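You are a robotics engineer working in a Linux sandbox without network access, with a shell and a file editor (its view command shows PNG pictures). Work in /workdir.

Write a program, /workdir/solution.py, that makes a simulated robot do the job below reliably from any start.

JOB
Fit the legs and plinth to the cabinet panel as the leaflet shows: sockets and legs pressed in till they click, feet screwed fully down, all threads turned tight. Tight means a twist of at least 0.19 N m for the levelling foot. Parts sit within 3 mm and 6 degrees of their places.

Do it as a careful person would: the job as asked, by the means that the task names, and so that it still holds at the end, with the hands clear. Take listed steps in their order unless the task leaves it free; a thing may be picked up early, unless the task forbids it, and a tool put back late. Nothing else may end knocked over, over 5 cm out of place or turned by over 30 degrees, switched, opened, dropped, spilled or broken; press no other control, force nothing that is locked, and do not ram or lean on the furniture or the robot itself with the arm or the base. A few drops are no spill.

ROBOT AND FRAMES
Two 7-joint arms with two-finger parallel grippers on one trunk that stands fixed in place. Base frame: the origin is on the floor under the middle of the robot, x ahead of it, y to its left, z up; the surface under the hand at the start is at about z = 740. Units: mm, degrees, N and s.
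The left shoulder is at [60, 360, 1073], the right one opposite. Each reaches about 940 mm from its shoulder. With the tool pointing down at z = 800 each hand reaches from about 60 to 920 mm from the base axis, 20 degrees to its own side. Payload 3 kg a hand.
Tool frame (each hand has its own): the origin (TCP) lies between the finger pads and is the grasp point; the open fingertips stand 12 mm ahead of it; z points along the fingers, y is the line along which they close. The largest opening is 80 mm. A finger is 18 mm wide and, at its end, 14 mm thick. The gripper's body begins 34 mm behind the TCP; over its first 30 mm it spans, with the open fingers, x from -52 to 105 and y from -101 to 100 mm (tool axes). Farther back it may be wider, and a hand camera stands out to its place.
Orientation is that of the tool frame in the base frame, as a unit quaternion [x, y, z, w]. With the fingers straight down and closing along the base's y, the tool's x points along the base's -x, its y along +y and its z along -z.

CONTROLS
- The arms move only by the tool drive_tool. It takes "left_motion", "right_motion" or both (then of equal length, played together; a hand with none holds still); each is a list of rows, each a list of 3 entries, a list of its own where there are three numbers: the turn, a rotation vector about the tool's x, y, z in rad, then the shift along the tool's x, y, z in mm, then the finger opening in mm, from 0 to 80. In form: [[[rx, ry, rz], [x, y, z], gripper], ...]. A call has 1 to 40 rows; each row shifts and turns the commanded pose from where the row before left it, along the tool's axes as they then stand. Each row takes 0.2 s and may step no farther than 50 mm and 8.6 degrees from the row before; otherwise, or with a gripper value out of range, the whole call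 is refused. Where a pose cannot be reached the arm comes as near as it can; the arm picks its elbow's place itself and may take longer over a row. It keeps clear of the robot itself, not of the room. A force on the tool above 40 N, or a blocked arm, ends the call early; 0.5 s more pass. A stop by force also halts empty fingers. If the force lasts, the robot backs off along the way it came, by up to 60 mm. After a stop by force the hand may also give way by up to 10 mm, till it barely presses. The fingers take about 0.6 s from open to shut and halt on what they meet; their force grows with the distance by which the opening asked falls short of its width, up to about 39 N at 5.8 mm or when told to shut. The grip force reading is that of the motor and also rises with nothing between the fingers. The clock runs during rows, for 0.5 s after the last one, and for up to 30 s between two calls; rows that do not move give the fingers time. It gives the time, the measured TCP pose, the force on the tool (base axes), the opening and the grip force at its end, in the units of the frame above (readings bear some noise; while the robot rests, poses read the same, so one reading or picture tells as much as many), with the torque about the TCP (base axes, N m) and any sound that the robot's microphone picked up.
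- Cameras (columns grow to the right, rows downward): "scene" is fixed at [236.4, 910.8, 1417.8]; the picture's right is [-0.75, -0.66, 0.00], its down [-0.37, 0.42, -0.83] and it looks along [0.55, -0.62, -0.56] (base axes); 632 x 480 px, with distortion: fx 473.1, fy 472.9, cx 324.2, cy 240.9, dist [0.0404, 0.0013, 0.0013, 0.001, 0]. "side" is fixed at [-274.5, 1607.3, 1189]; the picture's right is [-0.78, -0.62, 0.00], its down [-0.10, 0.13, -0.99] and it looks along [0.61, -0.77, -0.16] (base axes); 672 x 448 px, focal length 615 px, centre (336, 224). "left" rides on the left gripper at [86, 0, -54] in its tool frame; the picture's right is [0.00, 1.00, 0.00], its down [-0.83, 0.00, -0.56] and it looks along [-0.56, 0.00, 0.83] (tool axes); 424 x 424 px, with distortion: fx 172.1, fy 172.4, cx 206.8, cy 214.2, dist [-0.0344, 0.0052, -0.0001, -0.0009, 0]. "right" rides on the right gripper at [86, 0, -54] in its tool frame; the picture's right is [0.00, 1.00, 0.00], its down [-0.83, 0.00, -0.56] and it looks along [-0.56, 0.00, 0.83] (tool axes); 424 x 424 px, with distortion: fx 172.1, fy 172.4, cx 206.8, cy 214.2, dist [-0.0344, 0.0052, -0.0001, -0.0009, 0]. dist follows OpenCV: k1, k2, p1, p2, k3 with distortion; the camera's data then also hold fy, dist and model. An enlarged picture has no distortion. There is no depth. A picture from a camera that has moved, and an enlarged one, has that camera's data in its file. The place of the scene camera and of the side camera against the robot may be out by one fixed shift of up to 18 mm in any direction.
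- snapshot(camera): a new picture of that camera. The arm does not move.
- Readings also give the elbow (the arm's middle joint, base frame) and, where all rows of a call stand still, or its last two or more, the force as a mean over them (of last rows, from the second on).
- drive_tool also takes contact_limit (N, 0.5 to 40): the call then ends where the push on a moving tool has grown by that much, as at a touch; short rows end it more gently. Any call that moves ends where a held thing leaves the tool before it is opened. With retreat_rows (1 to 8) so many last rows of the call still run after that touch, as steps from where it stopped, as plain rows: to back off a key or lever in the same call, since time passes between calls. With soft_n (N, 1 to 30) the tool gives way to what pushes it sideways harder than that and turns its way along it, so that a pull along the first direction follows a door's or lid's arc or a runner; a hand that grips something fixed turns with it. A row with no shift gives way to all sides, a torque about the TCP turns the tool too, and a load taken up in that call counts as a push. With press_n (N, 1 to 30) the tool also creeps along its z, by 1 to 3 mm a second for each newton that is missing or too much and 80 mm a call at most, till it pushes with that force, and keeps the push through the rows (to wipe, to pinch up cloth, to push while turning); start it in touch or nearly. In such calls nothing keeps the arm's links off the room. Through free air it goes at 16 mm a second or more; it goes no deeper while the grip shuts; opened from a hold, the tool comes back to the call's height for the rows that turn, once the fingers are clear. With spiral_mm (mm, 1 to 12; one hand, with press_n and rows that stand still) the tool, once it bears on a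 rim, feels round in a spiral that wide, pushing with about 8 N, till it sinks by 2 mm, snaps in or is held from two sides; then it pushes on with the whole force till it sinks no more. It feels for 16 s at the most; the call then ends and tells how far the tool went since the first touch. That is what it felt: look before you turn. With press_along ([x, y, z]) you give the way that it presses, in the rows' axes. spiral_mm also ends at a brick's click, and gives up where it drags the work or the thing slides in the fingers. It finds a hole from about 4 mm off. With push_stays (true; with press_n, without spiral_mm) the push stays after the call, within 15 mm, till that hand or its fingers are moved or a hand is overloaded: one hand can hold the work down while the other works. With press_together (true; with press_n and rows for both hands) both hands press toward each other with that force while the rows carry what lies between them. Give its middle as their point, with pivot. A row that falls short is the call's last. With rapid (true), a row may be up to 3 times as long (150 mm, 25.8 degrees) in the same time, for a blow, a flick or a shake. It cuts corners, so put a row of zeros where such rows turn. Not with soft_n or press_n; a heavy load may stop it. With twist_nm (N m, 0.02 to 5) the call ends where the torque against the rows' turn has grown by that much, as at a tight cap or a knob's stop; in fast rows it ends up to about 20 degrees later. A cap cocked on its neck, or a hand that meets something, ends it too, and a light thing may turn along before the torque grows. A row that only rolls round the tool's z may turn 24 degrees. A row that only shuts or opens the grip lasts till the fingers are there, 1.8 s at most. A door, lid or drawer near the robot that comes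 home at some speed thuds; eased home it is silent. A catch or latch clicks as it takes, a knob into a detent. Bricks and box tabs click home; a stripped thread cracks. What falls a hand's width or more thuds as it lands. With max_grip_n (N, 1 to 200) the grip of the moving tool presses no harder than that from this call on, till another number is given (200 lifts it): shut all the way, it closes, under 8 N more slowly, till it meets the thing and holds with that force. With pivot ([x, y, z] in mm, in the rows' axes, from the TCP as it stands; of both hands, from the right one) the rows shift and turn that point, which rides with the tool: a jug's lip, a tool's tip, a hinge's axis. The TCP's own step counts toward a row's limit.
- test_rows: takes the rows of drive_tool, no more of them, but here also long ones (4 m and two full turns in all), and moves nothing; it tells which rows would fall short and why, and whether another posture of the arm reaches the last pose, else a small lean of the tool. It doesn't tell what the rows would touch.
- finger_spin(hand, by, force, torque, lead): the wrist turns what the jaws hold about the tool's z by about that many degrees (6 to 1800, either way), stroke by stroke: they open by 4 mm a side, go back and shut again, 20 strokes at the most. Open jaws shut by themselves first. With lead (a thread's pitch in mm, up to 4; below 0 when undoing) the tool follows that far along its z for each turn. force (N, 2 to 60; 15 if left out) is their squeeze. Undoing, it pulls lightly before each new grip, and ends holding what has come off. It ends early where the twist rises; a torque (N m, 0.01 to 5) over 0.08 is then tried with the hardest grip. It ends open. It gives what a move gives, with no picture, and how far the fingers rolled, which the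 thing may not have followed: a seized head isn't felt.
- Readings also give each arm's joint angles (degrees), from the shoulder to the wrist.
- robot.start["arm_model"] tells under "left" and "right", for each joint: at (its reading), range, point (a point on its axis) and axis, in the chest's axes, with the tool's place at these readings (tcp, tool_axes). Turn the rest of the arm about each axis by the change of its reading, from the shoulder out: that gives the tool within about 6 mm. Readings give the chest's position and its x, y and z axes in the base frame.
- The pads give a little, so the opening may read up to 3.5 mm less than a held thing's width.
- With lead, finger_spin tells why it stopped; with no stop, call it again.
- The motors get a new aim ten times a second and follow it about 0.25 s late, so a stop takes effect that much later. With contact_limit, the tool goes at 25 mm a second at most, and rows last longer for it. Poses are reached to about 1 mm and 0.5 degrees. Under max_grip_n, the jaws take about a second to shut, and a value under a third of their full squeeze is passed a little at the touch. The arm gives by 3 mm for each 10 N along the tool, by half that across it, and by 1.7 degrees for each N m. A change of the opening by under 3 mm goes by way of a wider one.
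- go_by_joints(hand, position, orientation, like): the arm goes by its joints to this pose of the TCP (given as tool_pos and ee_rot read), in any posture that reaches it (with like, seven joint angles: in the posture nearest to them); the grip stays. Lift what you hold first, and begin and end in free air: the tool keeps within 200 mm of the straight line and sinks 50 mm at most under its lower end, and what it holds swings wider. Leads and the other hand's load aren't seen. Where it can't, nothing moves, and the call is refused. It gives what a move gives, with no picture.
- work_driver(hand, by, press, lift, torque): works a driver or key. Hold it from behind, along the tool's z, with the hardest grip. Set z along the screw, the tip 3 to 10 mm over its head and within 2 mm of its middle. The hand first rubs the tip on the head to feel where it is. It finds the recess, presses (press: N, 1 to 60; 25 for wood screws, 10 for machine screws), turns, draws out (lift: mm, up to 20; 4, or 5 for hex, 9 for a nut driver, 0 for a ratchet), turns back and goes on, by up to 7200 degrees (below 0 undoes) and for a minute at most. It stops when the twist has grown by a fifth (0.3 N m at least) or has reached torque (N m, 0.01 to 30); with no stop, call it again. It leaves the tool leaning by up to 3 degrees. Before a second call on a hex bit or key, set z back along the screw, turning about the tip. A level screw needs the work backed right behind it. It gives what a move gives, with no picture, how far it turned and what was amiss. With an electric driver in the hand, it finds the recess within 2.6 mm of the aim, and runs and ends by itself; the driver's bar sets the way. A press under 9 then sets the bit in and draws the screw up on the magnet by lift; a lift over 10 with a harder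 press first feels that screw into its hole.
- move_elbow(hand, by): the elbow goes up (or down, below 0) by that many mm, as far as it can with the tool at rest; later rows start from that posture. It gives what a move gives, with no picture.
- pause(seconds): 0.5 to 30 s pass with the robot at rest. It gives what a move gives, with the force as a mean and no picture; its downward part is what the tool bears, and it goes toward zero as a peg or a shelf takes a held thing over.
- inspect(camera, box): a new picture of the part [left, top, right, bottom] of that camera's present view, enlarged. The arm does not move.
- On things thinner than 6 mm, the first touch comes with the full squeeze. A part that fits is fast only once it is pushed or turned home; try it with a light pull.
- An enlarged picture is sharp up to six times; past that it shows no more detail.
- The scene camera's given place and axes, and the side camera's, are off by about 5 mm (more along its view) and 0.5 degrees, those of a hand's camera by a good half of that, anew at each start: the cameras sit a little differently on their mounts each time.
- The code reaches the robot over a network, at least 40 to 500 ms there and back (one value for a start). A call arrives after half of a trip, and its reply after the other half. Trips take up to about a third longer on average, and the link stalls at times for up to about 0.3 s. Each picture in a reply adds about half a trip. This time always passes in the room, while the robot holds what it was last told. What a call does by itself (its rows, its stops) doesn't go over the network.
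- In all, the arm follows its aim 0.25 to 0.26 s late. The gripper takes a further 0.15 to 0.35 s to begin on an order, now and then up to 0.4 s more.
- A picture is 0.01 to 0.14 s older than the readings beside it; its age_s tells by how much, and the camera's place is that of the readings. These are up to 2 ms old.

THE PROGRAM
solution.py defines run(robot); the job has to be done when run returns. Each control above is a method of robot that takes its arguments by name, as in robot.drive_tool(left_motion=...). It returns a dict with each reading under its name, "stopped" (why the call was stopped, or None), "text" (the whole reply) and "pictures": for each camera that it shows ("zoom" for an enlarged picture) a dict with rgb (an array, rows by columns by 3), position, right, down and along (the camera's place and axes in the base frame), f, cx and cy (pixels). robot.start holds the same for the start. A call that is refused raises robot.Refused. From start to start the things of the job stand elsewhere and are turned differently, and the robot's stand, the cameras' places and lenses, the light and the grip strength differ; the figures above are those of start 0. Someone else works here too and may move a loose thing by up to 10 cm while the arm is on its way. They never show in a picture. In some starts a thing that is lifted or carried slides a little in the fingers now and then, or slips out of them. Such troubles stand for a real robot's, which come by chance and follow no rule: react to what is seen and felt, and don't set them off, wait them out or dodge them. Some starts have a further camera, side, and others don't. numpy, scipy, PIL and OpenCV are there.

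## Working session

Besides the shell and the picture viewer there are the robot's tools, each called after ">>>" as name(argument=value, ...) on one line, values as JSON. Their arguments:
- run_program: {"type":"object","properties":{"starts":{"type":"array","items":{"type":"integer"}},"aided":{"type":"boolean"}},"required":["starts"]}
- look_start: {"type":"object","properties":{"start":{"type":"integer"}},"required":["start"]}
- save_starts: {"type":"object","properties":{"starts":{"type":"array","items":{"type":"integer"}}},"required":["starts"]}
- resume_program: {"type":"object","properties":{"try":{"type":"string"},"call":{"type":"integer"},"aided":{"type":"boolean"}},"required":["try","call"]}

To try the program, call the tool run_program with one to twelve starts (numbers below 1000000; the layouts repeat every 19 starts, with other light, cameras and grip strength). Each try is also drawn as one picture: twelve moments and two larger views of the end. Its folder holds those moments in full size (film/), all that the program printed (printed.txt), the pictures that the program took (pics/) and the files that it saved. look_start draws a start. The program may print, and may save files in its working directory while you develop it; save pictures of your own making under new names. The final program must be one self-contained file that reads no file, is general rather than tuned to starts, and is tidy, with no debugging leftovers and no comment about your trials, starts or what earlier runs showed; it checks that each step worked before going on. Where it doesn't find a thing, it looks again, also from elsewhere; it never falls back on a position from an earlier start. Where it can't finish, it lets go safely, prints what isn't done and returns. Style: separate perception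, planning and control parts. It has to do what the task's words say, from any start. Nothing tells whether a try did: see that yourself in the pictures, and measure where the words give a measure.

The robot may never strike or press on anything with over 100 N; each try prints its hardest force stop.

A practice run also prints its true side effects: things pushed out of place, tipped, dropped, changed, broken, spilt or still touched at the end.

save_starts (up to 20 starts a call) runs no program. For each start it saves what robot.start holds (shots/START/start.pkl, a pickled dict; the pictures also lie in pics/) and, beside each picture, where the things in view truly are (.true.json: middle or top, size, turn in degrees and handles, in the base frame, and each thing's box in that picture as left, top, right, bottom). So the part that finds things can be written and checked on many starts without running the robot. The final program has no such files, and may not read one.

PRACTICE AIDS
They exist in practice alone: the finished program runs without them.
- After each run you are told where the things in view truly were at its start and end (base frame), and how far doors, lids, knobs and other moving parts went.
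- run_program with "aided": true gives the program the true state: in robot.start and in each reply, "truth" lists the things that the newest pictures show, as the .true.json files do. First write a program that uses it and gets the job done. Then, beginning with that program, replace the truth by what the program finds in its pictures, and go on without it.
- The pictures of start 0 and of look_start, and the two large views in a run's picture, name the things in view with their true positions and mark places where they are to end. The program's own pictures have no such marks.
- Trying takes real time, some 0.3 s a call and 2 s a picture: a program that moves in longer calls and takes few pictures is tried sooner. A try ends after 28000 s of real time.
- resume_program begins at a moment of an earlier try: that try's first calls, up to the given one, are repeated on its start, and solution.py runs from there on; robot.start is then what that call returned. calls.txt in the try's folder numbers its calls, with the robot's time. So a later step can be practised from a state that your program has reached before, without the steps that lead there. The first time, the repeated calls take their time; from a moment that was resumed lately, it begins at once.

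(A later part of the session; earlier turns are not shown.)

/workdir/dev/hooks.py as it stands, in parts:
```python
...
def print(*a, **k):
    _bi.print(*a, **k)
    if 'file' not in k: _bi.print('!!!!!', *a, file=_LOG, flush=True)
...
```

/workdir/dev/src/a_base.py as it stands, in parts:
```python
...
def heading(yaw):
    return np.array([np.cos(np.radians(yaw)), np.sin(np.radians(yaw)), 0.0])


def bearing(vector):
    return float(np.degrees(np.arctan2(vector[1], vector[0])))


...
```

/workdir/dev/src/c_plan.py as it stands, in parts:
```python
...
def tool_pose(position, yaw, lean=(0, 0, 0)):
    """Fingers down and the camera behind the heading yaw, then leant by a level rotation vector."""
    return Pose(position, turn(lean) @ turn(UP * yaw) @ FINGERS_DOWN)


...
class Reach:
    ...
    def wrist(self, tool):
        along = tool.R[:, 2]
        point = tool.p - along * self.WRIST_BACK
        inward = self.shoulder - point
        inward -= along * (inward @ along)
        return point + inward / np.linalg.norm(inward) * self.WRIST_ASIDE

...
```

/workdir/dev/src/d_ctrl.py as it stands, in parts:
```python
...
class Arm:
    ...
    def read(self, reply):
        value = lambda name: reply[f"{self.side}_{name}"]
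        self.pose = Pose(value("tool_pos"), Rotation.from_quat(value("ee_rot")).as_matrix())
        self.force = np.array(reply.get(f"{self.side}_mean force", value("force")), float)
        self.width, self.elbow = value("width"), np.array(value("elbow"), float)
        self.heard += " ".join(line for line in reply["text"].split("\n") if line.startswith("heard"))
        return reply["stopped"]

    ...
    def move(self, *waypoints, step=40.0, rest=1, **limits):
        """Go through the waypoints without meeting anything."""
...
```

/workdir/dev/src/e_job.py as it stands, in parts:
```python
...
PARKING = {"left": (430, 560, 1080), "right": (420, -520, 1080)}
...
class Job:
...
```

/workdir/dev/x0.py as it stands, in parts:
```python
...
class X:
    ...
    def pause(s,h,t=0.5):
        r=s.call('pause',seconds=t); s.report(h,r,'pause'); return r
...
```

```bash
cd /workdir && cat dev/hooks.py dev/build.py dev/ed.py; for s in 107 113 111 9 103 0; do echo "== $s"; grep -n '!!!!!' runs/023_start$s/log.txt | cut -c1-200; done
```

```text
# ---------------- development hooks ----------------
import time as _time, pickle as _pickle, traceback as _tb
np.set_printoptions(suppress=True, precision=2, linewidth=250)
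_LOG = open('log.txt', 'w'); _S = dict(n=0, clock=0, truth=[], job=None, k=0)
def _log(*a): print(*a, file=_LOG, flush=True)
class _Robot:
    def __init__(s, r): s.r = r; s.start = r.start; s.Refused = r.Refused
    def __getattr__(s, name):
        def call(**k):
            r = getattr(s.r, name)(**k); _S['n'] += 1; _S['clock'] = r.get('clock', _S['clock']); _S['reply'] = r
            if r.get('truth') and name in ('snapshot', 'inspect'): _S['truth'] = r['truth']
            if name == 'finger_spin': _log('   spin', r['stopped'], [l for l in r['text'].split('\n') if l.startswith(('fingers', 'strokes', 'heard'))], r['left_tool_pos'])
            return r
        return call
_drive = Arm.drive
def _d(self, poses, **k):
    _S['drv'] = 1
    try: return _drive(self, poses, **k)
    finally:
        r = _S['reply']; g = poses[-1]; y, l = attitude(g)
        _log(f"{_S['n']:4d} {self.side[0]} n{len(poses)} {g.p.round(1)} y{y:.0f} l{np.linalg.norm(l):.1f} e{(self.pose.p - g.p).round(1)} a{self.pose.angle_to(g):.1f} F{self.force.round(1)} w{self.width} el{np.cross(heading(bearing(self.reach.wrist(self.pose) - self.reach.shoulder)), self.elbow - self.reach.shoulder)[2]:.0f}", *k.values(), (r['stopped'] or '').replace('the force on the tool changed by as much as was asked','CONTACT').replace('stopped in ','').split(';')[0][:70], *[l for l in r['text'].split('\n') if l.startswith('heard')])
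Arm.drive = _d
def _true(shape, pose):
    n = {'leg': 'tube', 'panel': 'panel', 'plinth': 'cabinet plinth'}.get(shape.name, shape.name)
    T = [t for t in _S['truth'] if n in t['name']]
    if not T: return ''
    c = pose({'clip': [8, 0, -9], 'plinth': [0, 3, -70], 'panel': [0, 0, -9]}.get(shape.name, -UP * SPECS[shape].length / 2 if shape in SPECS else np.zeros(3)))
    t = min(T, key=lambda t: np.linalg.norm(c - t['centre']))
    return f"est-true {c - t['centre']} yaw {wrap(pose.yaw - t['yaw'], 90):.1f} truetilt {t['tilt']}"
def _wrapfit(name):
    f = globals()[name]
    def g(shape, guess, views, *a, **k):
        p, q = f(shape, guess, views, *a, **k)
        if not _S.get('quiet'):
            _log(f"{_S['n']:4d}   {name} {shape.name} {p.p} d{p.p - guess.p} yaw{p.yaw:.1f} dang{p.angle_to(guess):.1f} tilt{p.tilt:.1f} q{q:.2f}", _true(shape, p))
            vs = views if isinstance(views, list) else [views]
            _pickle.dump(dict(n=_S['n'], shape=shape.name, guess=(guess.p, guess.R), pose=(p.p, p.R), q=q, cam=(vs[-1].camera.p, vs[-1].camera.R), screens=[(s.name, x.p, x.R) for s, x in vs[-1].screens], width=_S["job"].left.width if _S["job"] else 80), _FITS); _FITS.flush()
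        return p, q
    globals()[name] = g
_FITS = open('fits.pkl', 'wb')
_wrapfit('locate'); _wrapfit('locate_held')
_wp = Job.watch_plinth
def _w(self, g):
    p = _wp(self, g); _log('   watch', p.p, p.p - g.p, Rotation.from_matrix(p.R @ g.R.T).as_rotvec(degrees=True), _true(PLINTH, p)); return p
Job.watch_plinth = _w
def _quiet(name):
    f = globals()[name]
    def g(*a, **k):
        _S['quiet'] = True
        try: return f(*a, **k)
        finally: _S['quiet'] = False
    globals()[name] = g
_quiet('sight_holes')
_cal = calibrate
def calibrate(*a):
    m, p, e = _cal(*a); _log('   calibrate', len(a[1]), m.p, Rotation.from_matrix(m.R).as_rotvec(degrees=True), p.p, round(p.yaw, 2), round(e, 2)); return m, p, e
_steps = Job.steps
def _state(job):
    P = lambda p: (p.p, p.R); T = lambda t: t and (t.shape.name, P(t.pose), t.shape.solids[0].low if t.shape.name == 'rack' else 0); b = job.bench
    return dict(panel=b.panel and P(b.panel), fitted=[(s.name, k, P(p)) for (s, k), p in b.fitted.items()], loose=[T(t) for t in b.loose], racks=[T(t) for t in b.racks],
                arms={a.side: (P(a.aim), P(a.mount), a.opening, T(a.load)) for a in (job.left, job.right)}, n=_S['n'])
def _st(self):
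    _S['job'] = self
    if _RESUME: _restore(self, _RESUME)
    for name, step in _steps(self):
        if _RESUME and _RESUME['step']:
            if name != _RESUME['step']: continue
            _RESUME['step'] = None
        if name == _STOP: return
        yield name, step
_att = Job.attempt
def _at(self, name, step):
    _log('=====', name, 'call', _S['n'], 'clock', _S['clock'], 'cpu', round(_time.process_time()))
    _pickle.dump((name, _state(self)), _STATES); _STATES.flush()
    return _att(self, name, step)
Job.attempt = _at
_STATES = open('states.pkl', 'wb')
Job.steps = _st
def _restore(job, st):
    SH = {s.name: s for s in SPECS}; P = lambda p: Pose(*p); b = job.bench
    T = lambda t: t and Thing(SH[t[0]] if t[0] != 'rack' else Shape('rack', [block(-t[2][0], -t[2][1], t[2][2], 0) if np.ndim(t[2]) else block(t[2], 32, -26, 0)]), P(t[1]))
    _S['n'] = st['n'] + 2
    b.panel = P(st['panel']); b.fitted = {(SH[s], k): P(p) for s, k, p in st['fitted']}; b.loose = [T(t) for t in st['loose']]; b.racks = [T(t) for t in st['racks']]
    for a in (job.left, job.right):
        aim, m, a.opening, load = st['arms'][a.side]; a.aim, a.mount, a.load = P(aim), P(m), T(load); assert not load
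def _truth():
    r = _S['robot'].r.snapshot(camera='scene'); _S['n'] += 1
    _log('   TRUTH', *[f"{t['name'].split()[-1]}{[int(c) for c in t['centre']]}y{t['yaw']:.0f}t{t['tilt']:.0f}".replace(' ', '') for t in r.get('truth', [])])
_sa = Job.seek_lacking
def _wd(self):
    _S['job'] = self; _truth(); _sa(self); _log('   stock', *[f"{t.shape.name}{t.pose.p.round().astype(int)}y{t.pose.yaw:.0f}t{t.pose.tilt:.0f}" for t in self.bench.loose])
Job.seek_lacking = _wd
_str = strays
def strays(*a):
    r = _str(*a); _log('   STRAYS', a[0].name, *[p.round() for p in r]); return r
_fnd = Tumbled.find
def _fn(self, near):
    p, q = _fnd(self, near); _log('   TUMBLED', self.shape.name, p(self.middle), 'tilt', round(p.tilt, 1), 'q', round(q, 2), _true(next(s for s in SPECS if s.whole is self.shape), p)); return p, q
Tumbled.find = _fn
_plr = plan_relay
def plan_relay(reaches, thing, *a):
    t0 = _time.process_time(); r = _plr(reaches, thing, *a)
    d = lambda t: f"y{attitude(t)[0]:.0f} l{np.linalg.norm(attitude(t)[1]):.0f}"
    _log('   RELAY', thing.shape.name, thing.middle.round(), f't{thing.pose.tilt:.0f}', r and ('LR'[reaches.index(r[0])], d(r[1].tool), r[1].width, '->', r[2].p.round().tolist(), d(r[2] * r[1].load.pose.inverse()), round(r[2].tilt), r[1].rest), f'{_time.process_time() - t0:.0f}s'); return r
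_pck = Job.pick
def _pk(self, arm, g):
    _log('   PICK', arm.side, g.thing.shape.name, g.thing.middle.round(), 'final' * g.final); return _pck(self, arm, g)
Job.pick = _pk
import builtins as _bi
def print(*a, **k):
    _bi.print(*a, **k)
    if 'file' not in k: _bi.print('!!!!!', *a, file=_LOG, flush=True)
_run = run
def run(robot):
    _S['robot'] = _Robot(robot)
    try: _run(_S['robot'])
    except Exception: _log(_tb.format_exc()); _bi.print(_tb.format_exc()[-150:])
    _log('END call', _S['n'], 'clock', _S['clock'], 'cpu', round(_time.process_time()))
"""build.py [final] | [stop=NAME] [resume=RUN:STEP] [extra=FILE]"""
import sys,glob,pickle,base64
src=''.join(open(f).read() for f in sorted(glob.glob('/workdir/dev/src/[a-y]_*.py')))
o=dict(a.split('=',1) for a in sys.argv[1:] if '=' in a)
if 'final' not in sys.argv:
    res='None'
    if 'resume' in o:
        run,step=o['resume'].split(':'); f=open(f'/workdir/runs/{run}/states.pkl','rb')
        while True:
            name,st=pickle.load(f)
            if name==step: break
        st['step']=step; print('resume at call',st['n'])
        res='__import__("pickle").loads(__import__("base64").b64decode(%r))'%base64.b64encode(pickle.dumps(st))
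    if 'extra' in o: src+='\n'+open(o['extra']).read()
    src+=f'\n_STOP={o.get("stop")!r}\n_RESUME={res}\n'+open('/workdir/dev/hooks.py').read()
open('/workdir/solution.py','w').write(src); compile(src,'s','exec')
def sub(p,a,b):
    s=open(p).read(); assert s.count(a)==1,(p,a,s.count(a)); open(p,'w').write(s.replace(a,b))
def between(p,a,b,new):
    s=open(p).read(); i=s.index(a); j=s.index(b,i) if b else len(s); open(p,'w').write(s[:i]+new+s[j:])
A,B,C,D,E=[f'/workdir/dev/src/{n}.py' for n in 'a_base b_perc c_plan d_ctrl e_job'.split()]
H='/workdir/dev/hooks.py'
== 107
120:!!!!! socket 1: the socket slipped out of the fingers
248:!!!!! leg 3: the leg slipped out of the fingers
590:!!!!! the plinth: the right arm did not get through
592:!!!!! the plinth: the right arm did not get through
594:!!!!! the plinth: the right arm did not get through
596:!!!!! the plinth: the right arm did not get through
598:!!!!! the plinth: the right arm did not get through
600:!!!!! the plinth: the right arm did not get through
610:!!!!! Not done: the plinth
== 113
455:!!!!! foot 2: the foot is not where it was expected
548:!!!!! the plinth: the right arm did not get through
550:!!!!! the plinth: the right arm did not get through
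552:!!!!! the plinth: the right arm did not get through
554:!!!!! the plinth: the right arm did not get through
556:!!!!! the plinth: the right arm did not get through
558:!!!!! the plinth: the right arm did not get through
560:!!!!! clearing the right hand: the right arm did not get through
569:!!!!! Not done: the plinth
== 111
83:!!!!! socket 1: the socket does not show in the fingers
85:!!!!! socket 1: the socket slipped out of the fingers
539:!!!!! the plinth: the plinth slipped out of the fingers
568:!!!!! the plinth: the right arm did not get through
570:!!!!! the plinth: the right arm did not get through
572:!!!!! the plinth: the right arm did not get through
574:!!!!! the plinth: the right arm did not get through
576:!!!!! the plinth: the right arm did not get through
578:!!!!! clearing the right hand: the right arm did not get through
587:!!!!! Not done: the plinth
== 9
180:!!!!! leg 3: the leg slipped out of the fingers
230:!!!!! leg 3: the leg slipped out of the fingers
241:!!!!! leg 3: the right arm did not get through
359:!!!!! leg 4: the leg does not show in the fingers
367:!!!!! leg 4: the leg does not show in the fingers
375:!!!!! leg 4: the leg does not show in the fingers
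383:!!!!! leg 4: the leg does not show in the fingers
391:!!!!! leg 4: the leg does not show in the fingers
399:!!!!! leg 4: the leg does not show in the fingers
409:!!!!! Not done: leg 4, leg 2, clip 3, clip 4, foot 3, foot 1, foot 4, foot 2, the plinth
== 103
482:!!!!! the plinth: the plinth slipped out of the fingers
504:!!!!! the plinth: the plinth is not where it was expected
525:!!!!! the plinth: the plinth is not where it was expected
546:!!!!! the plinth: the plinth is not where it was expected
567:!!!!! the plinth: the plinth is not where it was expected
588:!!!!! the plinth: the plinth is not where it was expected
591:!!!!! Not done: the plinth
== 0
497:!!!!! the plinth: the plinth slipped out of the fingers
519:!!!!! the plinth: the plinth is not where it was expected
540:!!!!! the plinth: the plinth is not where it was expected
561:!!!!! the plinth: the plinth is not where it was expected
582:!!!!! the plinth: the plinth is not where it was expected
603:!!!!! the plinth: the plinth is not where it was expected
606:!!!!! Not done: the plinth
```

```bash
cd /workdir && sed -n 572,612p runs/023_start107/log.txt | cut -c1-210; echo; sed -n 530,556p runs/023_start113/log.txt | cut -c1-210; echo; sed -n 470,486p runs/023_start103/log.txt | cut -c1-210; echo;  sed -n 486,499p runs/023_start0/log.txt | cut -c1-210
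```

```text
 550 l n17 [585.2 278.4 913.3] y-90 l0.0 e[ 0.7 -0.4  6.7] a0.3 F[-0.3  0.7  0.2] w0.0 el27 5 row 14 (left hand): CONTACT
 551 l n4 [585.2 278.4 965. ] y-90 l0.0 e[0.6 0.1 1.1] a0.3 F[ 0.1  0.1 -0.1] w0.0 el18 
===== the plinth call 551 clock 1456.8 cpu 182
 552 l n27 [795.3 109.3 977.6] y90 l10.0 e[ 0.4 -0.8  0.3] a0.3 F[-0.3 -0.6  0.1] w0.0 el2 
 553   locate clip [791.67 133.44 805.82] d[-3.62 -3.09  0.  ] yaw-88.7 dang1.3 tilt0.0 q0.46 est-true [-0.14  0.44 -0.18] yaw 1.3 truetilt 0
 554 l n6 [585.3 109.3 977.6] y90 l10.0 e[2.  1.  1.2] a0.4 F[ 1.  -0.1  0.2] w0.0 el-23 
 555   locate clip [582.17 136.31 805.82] d[-3.12 -0.12  0.  ] yaw-89.9 dang0.1 tilt0.0 q0.46 est-true [-0.82  0.31 -0.18] yaw 1.1 truetilt 0
   PICK right plinth [ 732. -211.  815.] final
 556 l n17 [ 430.  560. 1080.] y-0 l0.0 e[ 1.9  0.8 -0.5] a0.3 F[-0.2  1.1  0.2] w0.0 el192 
 557 r n16 [ 732.4 -210.9  933.4] y-0 l0.0 e[2.5 1.1 0.2] a0.2 F[ 0.1  0.3 -0.5] w50.3 el-121 
 558   locate plinth [ 732.88 -210.55  885.42] d[0.44 0.3  0.  ] yaw0.0 dang0.1 tilt0.0 q0.80 est-true [ 0.88 -0.55 -0.58] yaw 0.0 truetilt 0
 559 r n3 [ 732.4 -210.6  913.4] y0 l0.0 e[ 1.7 -0.1  0.6] a0.2 F[-0.5  0.5 -0.7] w50.3 el-128 
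 560 r n3 [ 732.4 -210.6  902.4] y0 l0.0 e[ 1.9 -0.6  1.2] a0.2 F[ 0.6 -0.5  0. ] w50.3 el-129 
 561 r n2 [ 732.4 -210.6  902.4] y0 l0.0 e[ 0.9 -1.1  0.1] a0.2 F[0.1 0.3 0.1] w50.3 el-126 
 562 r n7 [ 732.4 -210.6  869.4] y0 l0.0 e[0.3 0.1 1.4] a0.1 F[-0.5  0.  -0.7] w50.3 el-138 6 
 563 r n2 [ 732.4 -210.6  869.4] y0 l0.0 e[0.1 0.1 1.2] a0.2 F[ 0.   0.1 -0. ] w11.9 el-138 
 564 r n3 [ 732.4 -210.6  889.4] y0 l0.0 e[ 0.3 -0.5  0.4] a0.2 F[ 0.7 -0.8 -3.9] w11.9 el-139 
 565 r n12 [687.1  56.9 913.2] y-1 l0.0 e[ 11.  -62.2 -28.9] a0.4 F[-0.6  1.3 -3.7] w11.9 el-164 
!!!!! the plinth: the right arm did not get through
 566 r n9 [ 698.1   -5.3 1000. ] y-0 l0.2 e[ -0.1  -1.  -84.4] a0.5 F[-0.4 -1.2 -3.9] w11.9 el-164 
!!!!! the plinth: the right arm did not get through
 567 r n7 [ 698.    -6.3 1000. ] y-1 l0.1 e[  0.9  -2.2 -62.7] a0.0 F[ 0.3 -0.6 -3.4] w11.9 el-162 
!!!!! the plinth: the right arm did not get through
 568 r n6 [ 698.9   -8.5 1000. ] y-1 l0.1 e[  0.5  -2.  -38.4] a0.5 F[ 0.2 -0.1 -3.6] w11.9 el-163 
!!!!! the plinth: the right arm did not get through
 569 r n4 [ 699.4  -10.5 1000. ] y-1 l0.2 e[ -0.6  -1.4 -23.2] a0.0 F[ 0.4 -0.4 -3.9] w11.9 el-159 
!!!!! the plinth: the right arm did not get through
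 570 r n3 [ 698.8  -11.9 1000. ] y-1 l0.2 e[  0.9  -1.6 -11.4] a0.5 F[ 1.1  0.5 -3.3] w11.9 el-158 
!!!!! the plinth: the right arm did not get through
 571 r n2 [ 699.7  -13.5 1000. ] y-2 l0.4 e[ 0.5 -0.5 -4.6] a0.0 F[ 0.2  0.  -3.3] w11.9 el-154 
 572 r n14 [ 732.7 -210.6  898.8] y0 l0.0 e[ 1.1 -1.6 -5.3] a0.4 F[-0.5  0.4 -2.8] w11.9 el-198 
 573 r n2 [ 732.7 -210.6  895.8] y0 l0.0 e[ 1.3 -1.9 -4.9] a0.4 F[ 0.4 -0.2 -4.3] w11.9 el-202 
 574 r n2 [ 732.7 -210.6  892.8] y0 l0.0 e[ 0.2 -0.7 -2.8] a0.4 F[-0.8 -0.2 -3.8] w11.9 el-203 
 575 r n19 [ 732.7 -210.6  863.8] y0 l0.0 e[ 0.6 -0.   6.9] a0.1 F[ 0.1 -0.3 -3.1] w11.9 el-199 3 row 16 (right hand): CONTACT
 576 r n2 [ 732.7 -210.6  870.7] y0 l0.0 e[0.6 0.  0.1] a0.1 F[ 0.   0.2 -0.7] w50.0 el-199 
 577 r n5 [ 732.7 -210.6  926.7] y0 l0.0 e[ 1.5 -0.9  0.3] a0.2 F[ 0.   0.  -0.4] w50.0 el-197 
 578 r n6 [ 732.7 -210.6 1000. ] y0 l0.0 e[ 0.2  0.6 -0.2] a0.2 F[-0.4  0.1  0.6] w50.0 el-188 
 579 r n14 [ 420. -520. 1080.] y-0 l0.0 e[-2.8 -0.8  2.9] a0.1 F[ 0.9 -0.1  0.6] w50.0 el-311 
!!!!! Not done: the plinth
END call 579 clock 1513.8 cpu 186

 501 l n17 [588.7 282.  912.7] y-91 l0.0 e[0.5 0.9 7.1] a0.4 F[ 0.1 -0.8 -0.2] w0.0 el28 5 row 13 (left hand): CONTACT
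 502 l n4 [588.7 282.  964.8] y-91 l0.0 e[-1.3  0.9  0.2] a0.4 F[0.2 0.  0.7] w0.0 el15 
===== the plinth call 502 clock 1288.3 cpu 127
 503 l n27 [794.5 107.7 977. ] y89 l10.0 e[0.6 1.  1.1] a0.2 F[ 0.3  0.7 -0.1] w0.0 el1 
 504   locate clip [794.43 134.85 805.22] d[-0.74 -0.06  0.  ] yaw-90.3 dang1.1 tilt0.0 q0.45 est-true [-0.61 -0.15 -0.78] yaw -0.3 truetilt 0
 505 l n6 [584.6 112.9 977. ] y89 l10.0 e[-1.1 -0.6  3.3] a0.0 F[-0.6 -0.4  0.1] w0.0 el-20 
 506   locate clip [584.14 140.37 805.22] d[-1.09  0.34  0.  ] yaw-89.8 dang1.6 tilt0.0 q0.45 est-true [-0.82  0.37 -0.78] yaw -0.8 truetilt 0
   PICK right plinth [ 733. -361.  809.] final
 507 l n17 [ 430.  560. 1080.] y-0 l0.0 e[-2.3  3.3  0.5] a0.3 F[ 0.   0.2 -0.1] w0.0 el175 
 508 r n14 [ 733.3 -361.2  927.2] y-0 l0.0 e[1.9 2.1 0.5] a0.3 F[ 0.5 -0.1  0.2] w49.2 el-112 
 509   locate plinth [ 733.49 -360.89  879.22] d[0.19 0.32 0.  ] yaw-0.2 dang0.0 tilt0.0 q0.77 est-true [ 1.5   0.11 -0.78] yaw -0.2 truetilt 0
 510 r n3 [ 733.3 -360.9  907.2] y-0 l0.0 e[2.1 1.9 1.8] a0.3 F[-0.2  0.1 -0.1] w49.2 el-117 
 511 r n3 [ 733.3 -360.9  896.2] y-0 l0.0 e[2.9 2.5 1.5] a0.3 F[ 0.7 -0.7 -1.1] w49.2 el-117 
 512 r n2 [ 733.3 -360.9  896.2] y-0 l0.0 e[ 0.3  1.  -0.1] a0.4 F[ 0.3  0.6 -0.3] w49.2 el-119 
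 513 r n7 [ 733.3 -360.9  863.2] y-0 l0.0 e[-0.5  3.6  0.4] a0.3 F[-0.7 -0.7  0.4] w49.2 el-120 6 
 514 r n2 [ 733.3 -360.9  863.2] y-0 l0.0 e[-0.3  2.8  0.5] a0.1 F[ 0.  -0.6  0. ] w11.8 el-121 
 515 r n3 [ 733.3 -360.9  883.2] y-0 l0.0 e[ 0.7  2.7 -0.8] a0.2 F[-0.8  0.6 -3.3] w11.8 el-123 
 516 r n18 [687.7  59.6 911.6] y-2 l0.2 e[  4.7 -60.2 -28.6] a0.4 F[-0.7 -0.2 -2.8] w11.8 el-170 
!!!!! the plinth: the right arm did not get through
 517 r n9 [ 692.4   -0.6 1000. ] y-1 l0.3 e[ -0.4   0.4 -89.1] a0.0 F[-0.5  0.1 -3.9] w11.8 el-170 
!!!!! the plinth: the right arm did not get through
 518 r n7 [ 692.    -0.2 1000. ] y-1 l0.3 e[ -1.1  -1.3 -66. ] a0.6 F[ 0.  -1.  -4.1] w11.8 el-166 
!!!!! the plinth: the right arm did not get through
 519 r n6 [ 690.9   -1.5 1000. ] y-2 l0.3 e[  1.4  -1.4 -58.1] a0.0 F[-0.8  0.2 -3.7] w11.8 el-166 
!!!!! the plinth: the right arm did not get through
 520 r n5 [ 692.3   -2.9 1000. ] y-2 l0.3 e[  0.1  -1.3 -41.6] a0.0 F[ 0.1  0.9 -4.1] w11.8 el-167 
!!!!! the plinth: the right arm did not get through

   PICK right plinth [ 733. -211.  815.] final
 441 l n17 [ 430.  560. 1080.] y-0 l0.0 e[ 0.6  0.7 -1.1] a0.1 F[-0.2  0.1 -0.1] w0.0 el179 
 442 r n16 [ 733.  -210.6  932.8] y-0 l0.0 e[-0.1  1.8  2.6] a0.4 F[-0.3 -0.3  0.7] w49.6 el-122 
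 443   locate plinth [ 734.74 -210.48  884.8 ] d[1.76 0.1  0.  ] yaw-0.2 dang0.0 tilt0.0 q0.62 est-true [ 2.75 -0.48 -1.2 ] yaw -0.2 truetilt 0
 444 r n3 [ 733.  -210.5  912.8] y-0 l0.0 e[0.6 0.5 3.4] a0.4 F[-0.9 -0.3 -0.1] w49.6 el-126 
 445 r n3 [ 733.  -210.5  901.8] y-0 l0.0 e[1.7 0.5 3.8] a0.4 F[0.  0.4 0. ] w49.6 el-124 
 446 r n2 [ 733.  -210.5  901.8] y-0 l0.0 e[0.6 0.2 1.7] a0.4 F[-0.2 -0.6 -0.3] w49.6 el-125 
 447 r n2 [ 733.  -210.5  901.8] y-0 l0.0 e[0.3 0.3 0.8] a0.4 F[ 0.1 -0.5  0.5] w49.6 el-132 
 448 r n7 [ 733.  -210.5  868.8] y-0 l0.0 e[-0.2  0.2 -0.3] a0.5 F[0.2 0.1 0.5] w49.6 el-130 6 
 449 r n2 [ 733.  -210.5  868.8] y-0 l0.0 e[-0.1 -0.   0. ] a0.5 F[0.6 0.5 0.4] w12.0 el-135 
 450 r n3 [ 733.  -210.5  888.8] y-0 l0.0 e[-0.3 -0.1 -0.4] a0.4 F[-0.5 -0.4 -3.1] w12.0 el-132 
 451 r n12 [685.8  56.6 911.3] y-1 l0.1 e[  19.3 -111.3  -29.8] a0.8 F[ 0.7  0.4 -0.1] w0.1 el-145 row 9 (right hand): the held thing left the tool
!!!!! the plinth: the plinth slipped out of the fingers
 452 r n2 [705.1 -54.7 881.5] y-1 l0.3 e[ 0.3 -1.7  0.9] a0.3 F[-0.3 -0.1 -0.2] w12.3 el-145 
 453 r n9 [ 705.1  -54.7 1000. ] y-1 l0.3 e[-0.7 -1.4  0.9] a0.3 F[-0.4  0.  -0.3] w12.3 el-134 
 454 r n17 [ 420. -520. 1080.] y-0 l0.0 e[-0.1 -3.1  2.4] a0.4 F[ 0.5 -0.7 -0.2] w12.3 el-285 
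 455 l n14 [ 655.9  196.8 1033.6] y-0 l0.0 e[ 2.1  0.7 -1.4] a0.2 F[0.1 0.3 0. ] w0.0 el-67 

   PICK right plinth [ 731. -210.  816.] final
 455 l n17 [ 430.  560. 1080.] y-0 l0.0 e[-0.2 -1.8  1.2] a0.4 F[ 0.4  0.4 -0.1] w0.0 el207 
 456 r n16 [ 731.2 -210.2  933.9] y-0 l0.0 e[ 0.5 -0.1 -3.7] a0.3 F[-0.4  0.6 -0.2] w49.7 el22 
 457   locate plinth [ 731.79 -209.38  885.87] d[0.57 0.8  0.  ] yaw-0.4 dang0.0 tilt0.0 q0.71 est-true [-0.19  0.62 -0.13] yaw -0.4 truetilt 0
 458 r n3 [ 731.2 -209.4  913.9] y-0 l0.0 e[ 1.1  0.3 -2.4] a0.3 F[-0.8 -0.4  0. ] w49.7 el29 
 459 r n3 [ 731.2 -209.4  902.9] y-0 l0.0 e[ 1.1  0.2 -2.8] a0.3 F[ 0.  -0.3 -0.7] w49.7 el25 
 460 r n2 [ 731.2 -209.4  902.9] y-0 l0.0 e[ 0.5  1.2 -1. ] a0.3 F[ 0.2 -0.5  0.1] w49.7 el27 
 461 r n7 [ 731.2 -209.4  869.9] y-0 l0.0 e[-0.  -0.9 -0.8] a0.3 F[ 0.4 -0.3 -0.1] w49.7 el24 6 
 462 r n2 [ 731.2 -209.4  869.9] y-0 l0.0 e[-0.  -0.9 -0.7] a0.2 F[-0.  -0.2  0.4] w12.0 el21 
 463 r n3 [ 731.2 -209.4  889.9] y-0 l0.0 e[-0.2 -0.1 -0.7] a0.0 F[-0.5 -0.2 -3.6] w12.0 el26 
 464 r n12 [688.4  54.3 911. ] y-0 l0.2 e[  24.2 -151.3  -30.5] a0.3 F[-0.9  2.1 -0.1] w0.0 el20 row 8 (right hand): the held thing left the tool
!!!!! the plinth: the plinth slipped out of the fingers
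 465 r n2 [712.6 -97.  880.5] y-0 l0.3 e[ 0.7 -2.5 -0.3] a0.1 F[-0.1  0.  -0. ] w12.1 el17 
 466 r n9 [ 712.6  -97.  1000. ] y-0 l0.3 e[-0.1 -4.7  0.4] a0.2 F[-0.2  1.2 -0.1] w12.1 el15 
```

```bash
cd /workdir && ls runs/023_start107; tail -30 runs/023_start107/calls.txt | cut -c1-260
```

```text
calls.txt
film
film.png
fits.pkl
log.txt
pics
printed.txt
solution.py
states.pkl
550 1455.3 s drive_tool
551 1456.8 s drive_tool
552 1463.9 s drive_tool
553 1464.1 s inspect
554 1466.9 s drive_tool
555 1467.1 s inspect
556 1472.3 s drive_tool
557 1476.6 s drive_tool
558 1476.8 s inspect
559 1478.5 s drive_tool
560 1479.7 s drive_tool
561 1480.8 s drive_tool
562 1482.9 s drive_tool
563 1484.4 s drive_tool
564 1485.6 s drive_tool
565 1488.4 s drive_tool
566 1489.7 s drive_tool
567 1490.8 s drive_tool
568 1492.1 s drive_tool
569 1493.2 s drive_tool
570 1494.2 s drive_tool
571 1495.1 s drive_tool
572 1498.7 s drive_tool
573 1499.8 s drive_tool
574 1500.9 s drive_tool
575 1504.7 s drive_tool
576 1506.1 s drive_tool
577 1507.8 s drive_tool
578 1509.7 s drive_tool
579 1513.8 s drive_tool
```

```bash
cd /workdir && cp solution.py /tmp/keep.py && cat > solution.py <<'EOF'
import numpy as np
def show(tag, r):
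    print(tag, r['right_tool_pos'], r['right_joint angles'], r['right_elbow'], r['stopped'])
def run(robot):
    s = robot.start
    print(s['text'])
    try: print(s['arm_model']['right']['range'], s['arm_model']['left']['range'])
    except Exception as e: print('no model', e)
    show('start', s)
    print(robot.test_rows(right_motion=[[[0,0,0],[0,0,-100],0]])['text'])
    print(robot.test_rows(right_motion=[[[0,0,0],[0,80,-30],0]])['text'])
    r = robot.move_elbow(hand='right', by=100); show('elbow', r); print(r['text'][:300])
    r = robot.drive_tool(right_motion=[[[0,0,0],[0,0,-25],0]]*4+[[[0,0,0],[0,0,0],0]]); show('up', r)
    r = robot.drive_tool(right_motion=[[[0,0,0],[0,20,0],0]]*4+[[[0,0,0],[0,0,0],0]]); show('side', r)
EOF
```

```text
(no output)
```

>>> resume_program(try="runs/023_start107", call=565)

```text
start 107: the program ran to its end; ended at 1177 s after 5 calls; force stops 0; side effects: unit plinth is still touched; picture: runs/024_start107/film.png
truly, at the start (base frame, mm): cabinet bottom panel middle [795.0, 231.0, 749.0], turned -90.0 degrees; plinth clip middle [604.0, 92.0, 749.0], turned -90.0 degrees; plinth clip middle [606.0, -17.0, 749.0], turned -93.0 degrees; cabinet plinth middle [732.0, -207.0, 816.0], turned -90.0 degrees; leg socket middle [611.0, 430.0, 767.0], turned -90.0 degrees; leg tube middle [613.0, 530.0, 806.0], turned -90.0 degrees; levelling foot middle [705.0, -19.0, 762.0], turned -91.0 degrees; leg socket middle [695.0, 430.0, 767.0], turned -90.0 degrees; leg tube middle [689.0, 530.0, 806.0], turned -90.0 degrees; levelling foot middle [713.0, -123.0, 762.0], turned -111.0 degrees; leg socket middle [779.0, 430.0, 767.0], turned -90.0 degrees; leg tube middle [765.0, 530.0, 806.0], turned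 -90.0 degrees; levelling foot middle [842.0, 23.0, 762.0], turned -93.0 degrees; leg socket middle [863.0, 430.0, 767.0], turned -90.0 degrees; leg tube middle [841.0, 530.0, 806.0], turned -90.0 degrees; levelling foot middle [873.0, -63.0, 762.0], turned -86.0 degrees
truly, at the end (base frame, mm): cabinet bottom panel middle [689.0, 196.0, 749.0], turned 180.0 degrees; plinth clip middle [649.0, 661.0, 749.0], turned -88.0 degrees; plinth clip middle [548.0, 51.0, 749.0], turned -135.0 degrees; cabinet plinth middle [687.0, 61.0, 952.0], turned -91.0 degrees; leg socket middle [793.0, 134.0, 768.0], turned 180.0 degrees; leg tube middle [584.0, 135.0, 831.0], turned -90.0 degrees; levelling foot middle [648.0, 63.0, 767.0], turned -149.0 degrees; leg socket middle [794.0, 276.0, 768.0], turned 180.0 degrees; leg tube middle [793.0, 134.0, 830.0], turned -90.0 degrees; levelling foot middle [604.0, 74.0, 775.0], turned -6.0 degrees; leg socket middle [584.0, 277.0, 768.0], turned 180.0 degrees; leg tube middle [795.0, 276.0, 830.0], turned -90.0 degrees; levelling foot middle [561.0, 77.0, 779.0], turned -97.0 degrees; leg socket middle [584.0, 135.0, 768.0], turned 180.0 degrees; leg tube middle [584.0, 277.0, 831.0], turned -90.0 degrees; levelling foot middle [691.0, 50.0, 762.0], turned -100.0 degrees
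clock: 1172.1
left_tool_pos: [603.3, 147.0, 1265.8]
left_ee_rot: [0.929, -0.369, 0.002, -0.004]
left_force: [-0.2, -0.1, 0.2]
left_moment: [-0.01, -0.01, 0.01]
left_width: 0.0
left_grasp_force: 28.2
left_joint angles: [61.0, 81.6, -139.4, 76.3, 92.8, 139.4, 118.7]
left_elbow: [254.3, 121.9, 1182.0]
right_tool_pos: [688.7, 54.5, 933.1]
right_ee_rot: [0.004, 1.0, -0.002, 0.006]
right_force: [-1.5, -0.9, -3.5]
right_moment: [0.01, -0.04, 0.01]
right_width: 12.1
right_grasp_force: 36.1
right_joint angles: [59.6, 53.3, -41.2, 69.6, 34.0, 68.5, 19.0]
right_elbow: [253.0, -137.4, 1209.0]
right joints allow a turn about the tool's z of: [0.0, -250.0]
chest position: [0.1, 0.0, 1073.2]
chest axes: [[1.0, 0.0, -0.0001], [0.0, 1.0, 0.0], [0.0001, 0.0, 1.0]]
[[-164.0, 164.0], [-99.0, 99.0], [-164.0, 164.0], [6.0, 174.0], [-164.0, 164.0], [-33.0, 179.0], [-209.0, 119.0]] [[-164.0, 164.0], [-99.0, 99.0], [-164.0, 164.0], [6.0, 174.0], [-164.0, 164.0], [-33.0, 179.0], [-209.0, 119.0]]
start [688.7, 54.5, 933.1] [59.6, 53.3, -41.2, 69.6, 34.0, 68.5, 19.0] [253.0, -137.4, 1209.0] None
right hand would fall short: row 1 (row 1: the arm would meet the other arm; short by 9.0 mm and 0.0 degrees; no clear posture reaches the last pose from here; it does with the tool turned by [15.0, 0.0, 0.0] degrees about the base axes)
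every row is in reach
elbow [688.0, 56.4, 933.2] [49.8, 48.1, -24.3, 70.3, 19.3, 65.0, 25.1] [272.5, -164.5, 1228.1] None
clock: 1173.8
left_tool_pos: [602.8, 148.1, 1266.1]
left_ee_rot: [0.93, -0.368, 0.002, -0.004]
left_force: [-0.4, 1.4, 0.3]
left_moment: [-0.13, -0.02, 0.01]
left_width: 0.0
left_grasp_force: 28.1
left_joint angles: [61.0, 81.5, -139.4, 76.3, 92.7, 139.4, 118.7]
left_elbow: [254.3, 121.9, 1182.0]
ri
up [689.0, 54.6, 1027.2] [35.9, 41.8, -3.9, 63.4, 2.2, 74.6, 33.2] [283.0, -202.2, 1255.5] None
side [688.8, 58.8, 1027.1] [36.2, 42.4, -3.8, 62.4, 2.1, 75.0, 33.5] [284.3, -204.5, 1252.1] None
```

```bash
cd /workdir && cat > /tmp/x.py <<'EOF'
def run(robot):
    job = Job(robot); a = job.right
    job.bench.racks = []
    job.left.move(tool_pose(PARKING['left'], 0))
    a.move(tool_pose(PARKING['right'], 0)); a.move(tool_pose((732, -210, 1000), 0), tool_pose((732, -210, 935), 0))
    def el(): return round(np.cross(heading(bearing(a.reach.wrist(a.pose) - a.reach.shoulder)), a.elbow - a.reach.shoulder)[2])
    for by in (0, -20, -20, -20, -20, -20, 200):
        if by:
            r = robot.move_elbow(hand='right', by=by); a.read(r)
        else: r = robot.pause(seconds=0.5); a.read(r)
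        print(by, el(), r['right_joint angles'], r['right_elbow'], r['text'].split('\n')[-1][:200])
        rows = [[[0,0,0],[0,0,50],80]] + [[[0,0,0],[4,26.7,0],80]]*10 + [[[0,0,0],[0,0,-30],80]]
        print('   ', robot.test_rows(right_motion=rows)['text'][:400])
EOF
python - <<'EOF'
import glob
src=''.join(open(f).read() for f in sorted(glob.glob('/workdir/dev/src/[a-y]_*.py')))
open('/workdir/solution.py','w').write(src+'\n'+open('/tmp/x.py').read())
EOF
cat runs/023_start107/pics/$(ls runs/023_start107/pics | grep json | tail -1) | head -c 1200
```

```text
{"position": [648.7, -210.0, 987.4], "right": [-0.0013, 1.0, 0.0011], "down": [0.8278, 0.0005, 0.561], "along": [0.561, 0.0017, -0.8278], "f": 162.1, "cx": 205.7, "cy": 214.0, "age_s": 0.04}
```

>>> run_program(starts=[107], aided=true)

```text
start 107: the program ran to its end; ended at 21 s after 19 calls; force stops 0; side effects: none; picture: runs/025_start107/film.png
truly, at the start (base frame, mm): cabinet bottom panel middle [795.0, 231.0, 749.0], turned -90.0 degrees; plinth clip middle [604.0, 92.0, 749.0], turned -90.0 degrees; plinth clip middle [606.0, -17.0, 749.0], turned -93.0 degrees; cabinet plinth middle [732.0, -207.0, 816.0], turned -90.0 degrees; leg socket middle [611.0, 430.0, 767.0], turned -90.0 degrees; leg tube middle [613.0, 530.0, 806.0], turned -90.0 degrees; levelling foot middle [705.0, -19.0, 762.0], turned -91.0 degrees; leg socket middle [695.0, 430.0, 767.0], turned -90.0 degrees; leg tube middle [689.0, 530.0, 806.0], turned -90.0 degrees; levelling foot middle [713.0, -123.0, 762.0], turned -111.0 degrees; leg socket middle [779.0, 430.0, 767.0], turned -90.0 degrees; leg tube middle [765.0, 530.0, 806.0], turned -90.0 degrees; levelling foot middle [842.0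, 23.0, 762.0], turned -93.0 degrees; leg socket middle [863.0, 430.0, 767.0], turned -90.0 degrees; leg tube middle [841.0, 530.0, 806.0], turned -90.0 degrees; levelling foot middle [873.0, -63.0, 762.0], turned -86.0 degrees
truly, at the end (base frame, mm): cabinet bottom panel middle [795.0, 231.0, 749.0], turned -90.0 degrees; plinth clip middle [604.0, 92.0, 749.0], turned -90.0 degrees; plinth clip middle [606.0, -17.0, 749.0], turned -93.0 degrees; cabinet plinth middle [732.0, -207.0, 816.0], turned -90.0 degrees; leg socket middle [611.0, 430.0, 767.0], turned -90.0 degrees; leg tube middle [613.0, 530.0, 806.0], turned -90.0 degrees; levelling foot middle [705.0, -19.0, 762.0], turned -91.0 degrees; leg socket middle [695.0, 430.0, 767.0], turned -90.0 degrees; leg tube middle [689.0, 530.0, 806.0], turned -90.0 degrees; levelling foot middle [713.0, -123.0, 762.0], turned -111.0 degrees; leg socket middle [779.0, 430.0, 767.0], turned -90.0 degrees; leg tube middle [765.0, 530.0, 806.0], turned -90.0 degrees; levelling foot middle [842.0, 23.0, 762.0], turned -93.0 degrees; leg socket middle [863.0, 430.0, 767.0], turned -90.0 degrees; leg tube middle [841.0, 530.0, 806.0], turned -90.0 degrees; levelling foot middle [873.0, -63.0, 762.0], turned -86.0 degrees
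0 -2 [11.0, 32.5, 1.8, 93.0, -1.2, 54.5, 13.2] [292.8, -310.3, 1296.9] chest axes: [[1.0, 0.0, 0.0], [0.0, 1.0, 0.0], [0.0, 0.0, 1.0]]
    every row is in reach
-20 -84 [-18.0, 38.9, 37.6, 92.0, -26.8, 58.4, 27.8] [311.1, -389.7, 1275.4] chest axes: [[1.0, -0.0001, 0.0], [0.0001, 1.0, 0.0001], [0.0, -0.0001, 1.0]]
    every row is in reach
-20 -114 [-26.4, 44.4, 49.5, 91.1, -37.1, 62.1, 33.1] [318.1, -419.9, 1258.8] chest axes: [[1.0, -0.0001, 0.0], [0.0001, 1.0, 0.0002], [0.0, -0.0002, 1.0]]
    every row is in reach
-20 -138 [-31.6, 49.9, 58.2, 90.3, -45.4, 66.0, 36.9] [328.2, -442.0, 1242.1] chest axes: [[1.0, 0.0, 0.0], [0.0, 1.0, 0.0001], [0.0, -0.0001, 1.0]]
    every row is in reach
-20 -156 [-34.7, 54.6, 64.3, 89.8, -51.7, 69.4, 39.5] [332.4, -459.0, 1227.0] chest axes: [[1.0, 0.0, 0.0], [0.0, 1.0, 0.0], [0.0, 0.0, 1.0]]
    every row is in reach
-20 -169 [-36.8, 59.0, 69.3, 89.2, -57.1, 72.7, 41.6] [336.0, -472.2, 1210.6] chest axes: [[1.0, 0.0, 0.0], [0.0, 1.0, 0.0001], [0.0, -0.0001, 1.0]]
    every row is in reach
200 -17 [5.5, 32.8, 8.3, 92.9, -5.4, 54.7, 15.7] [294.5, -325.6, 1291.3] chest axes: [[1.0, 0.0, 0.0], [0.0, 1.0, -0.0001], [0.0, 0.0001, 1.0]]
    every row is in reach
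```

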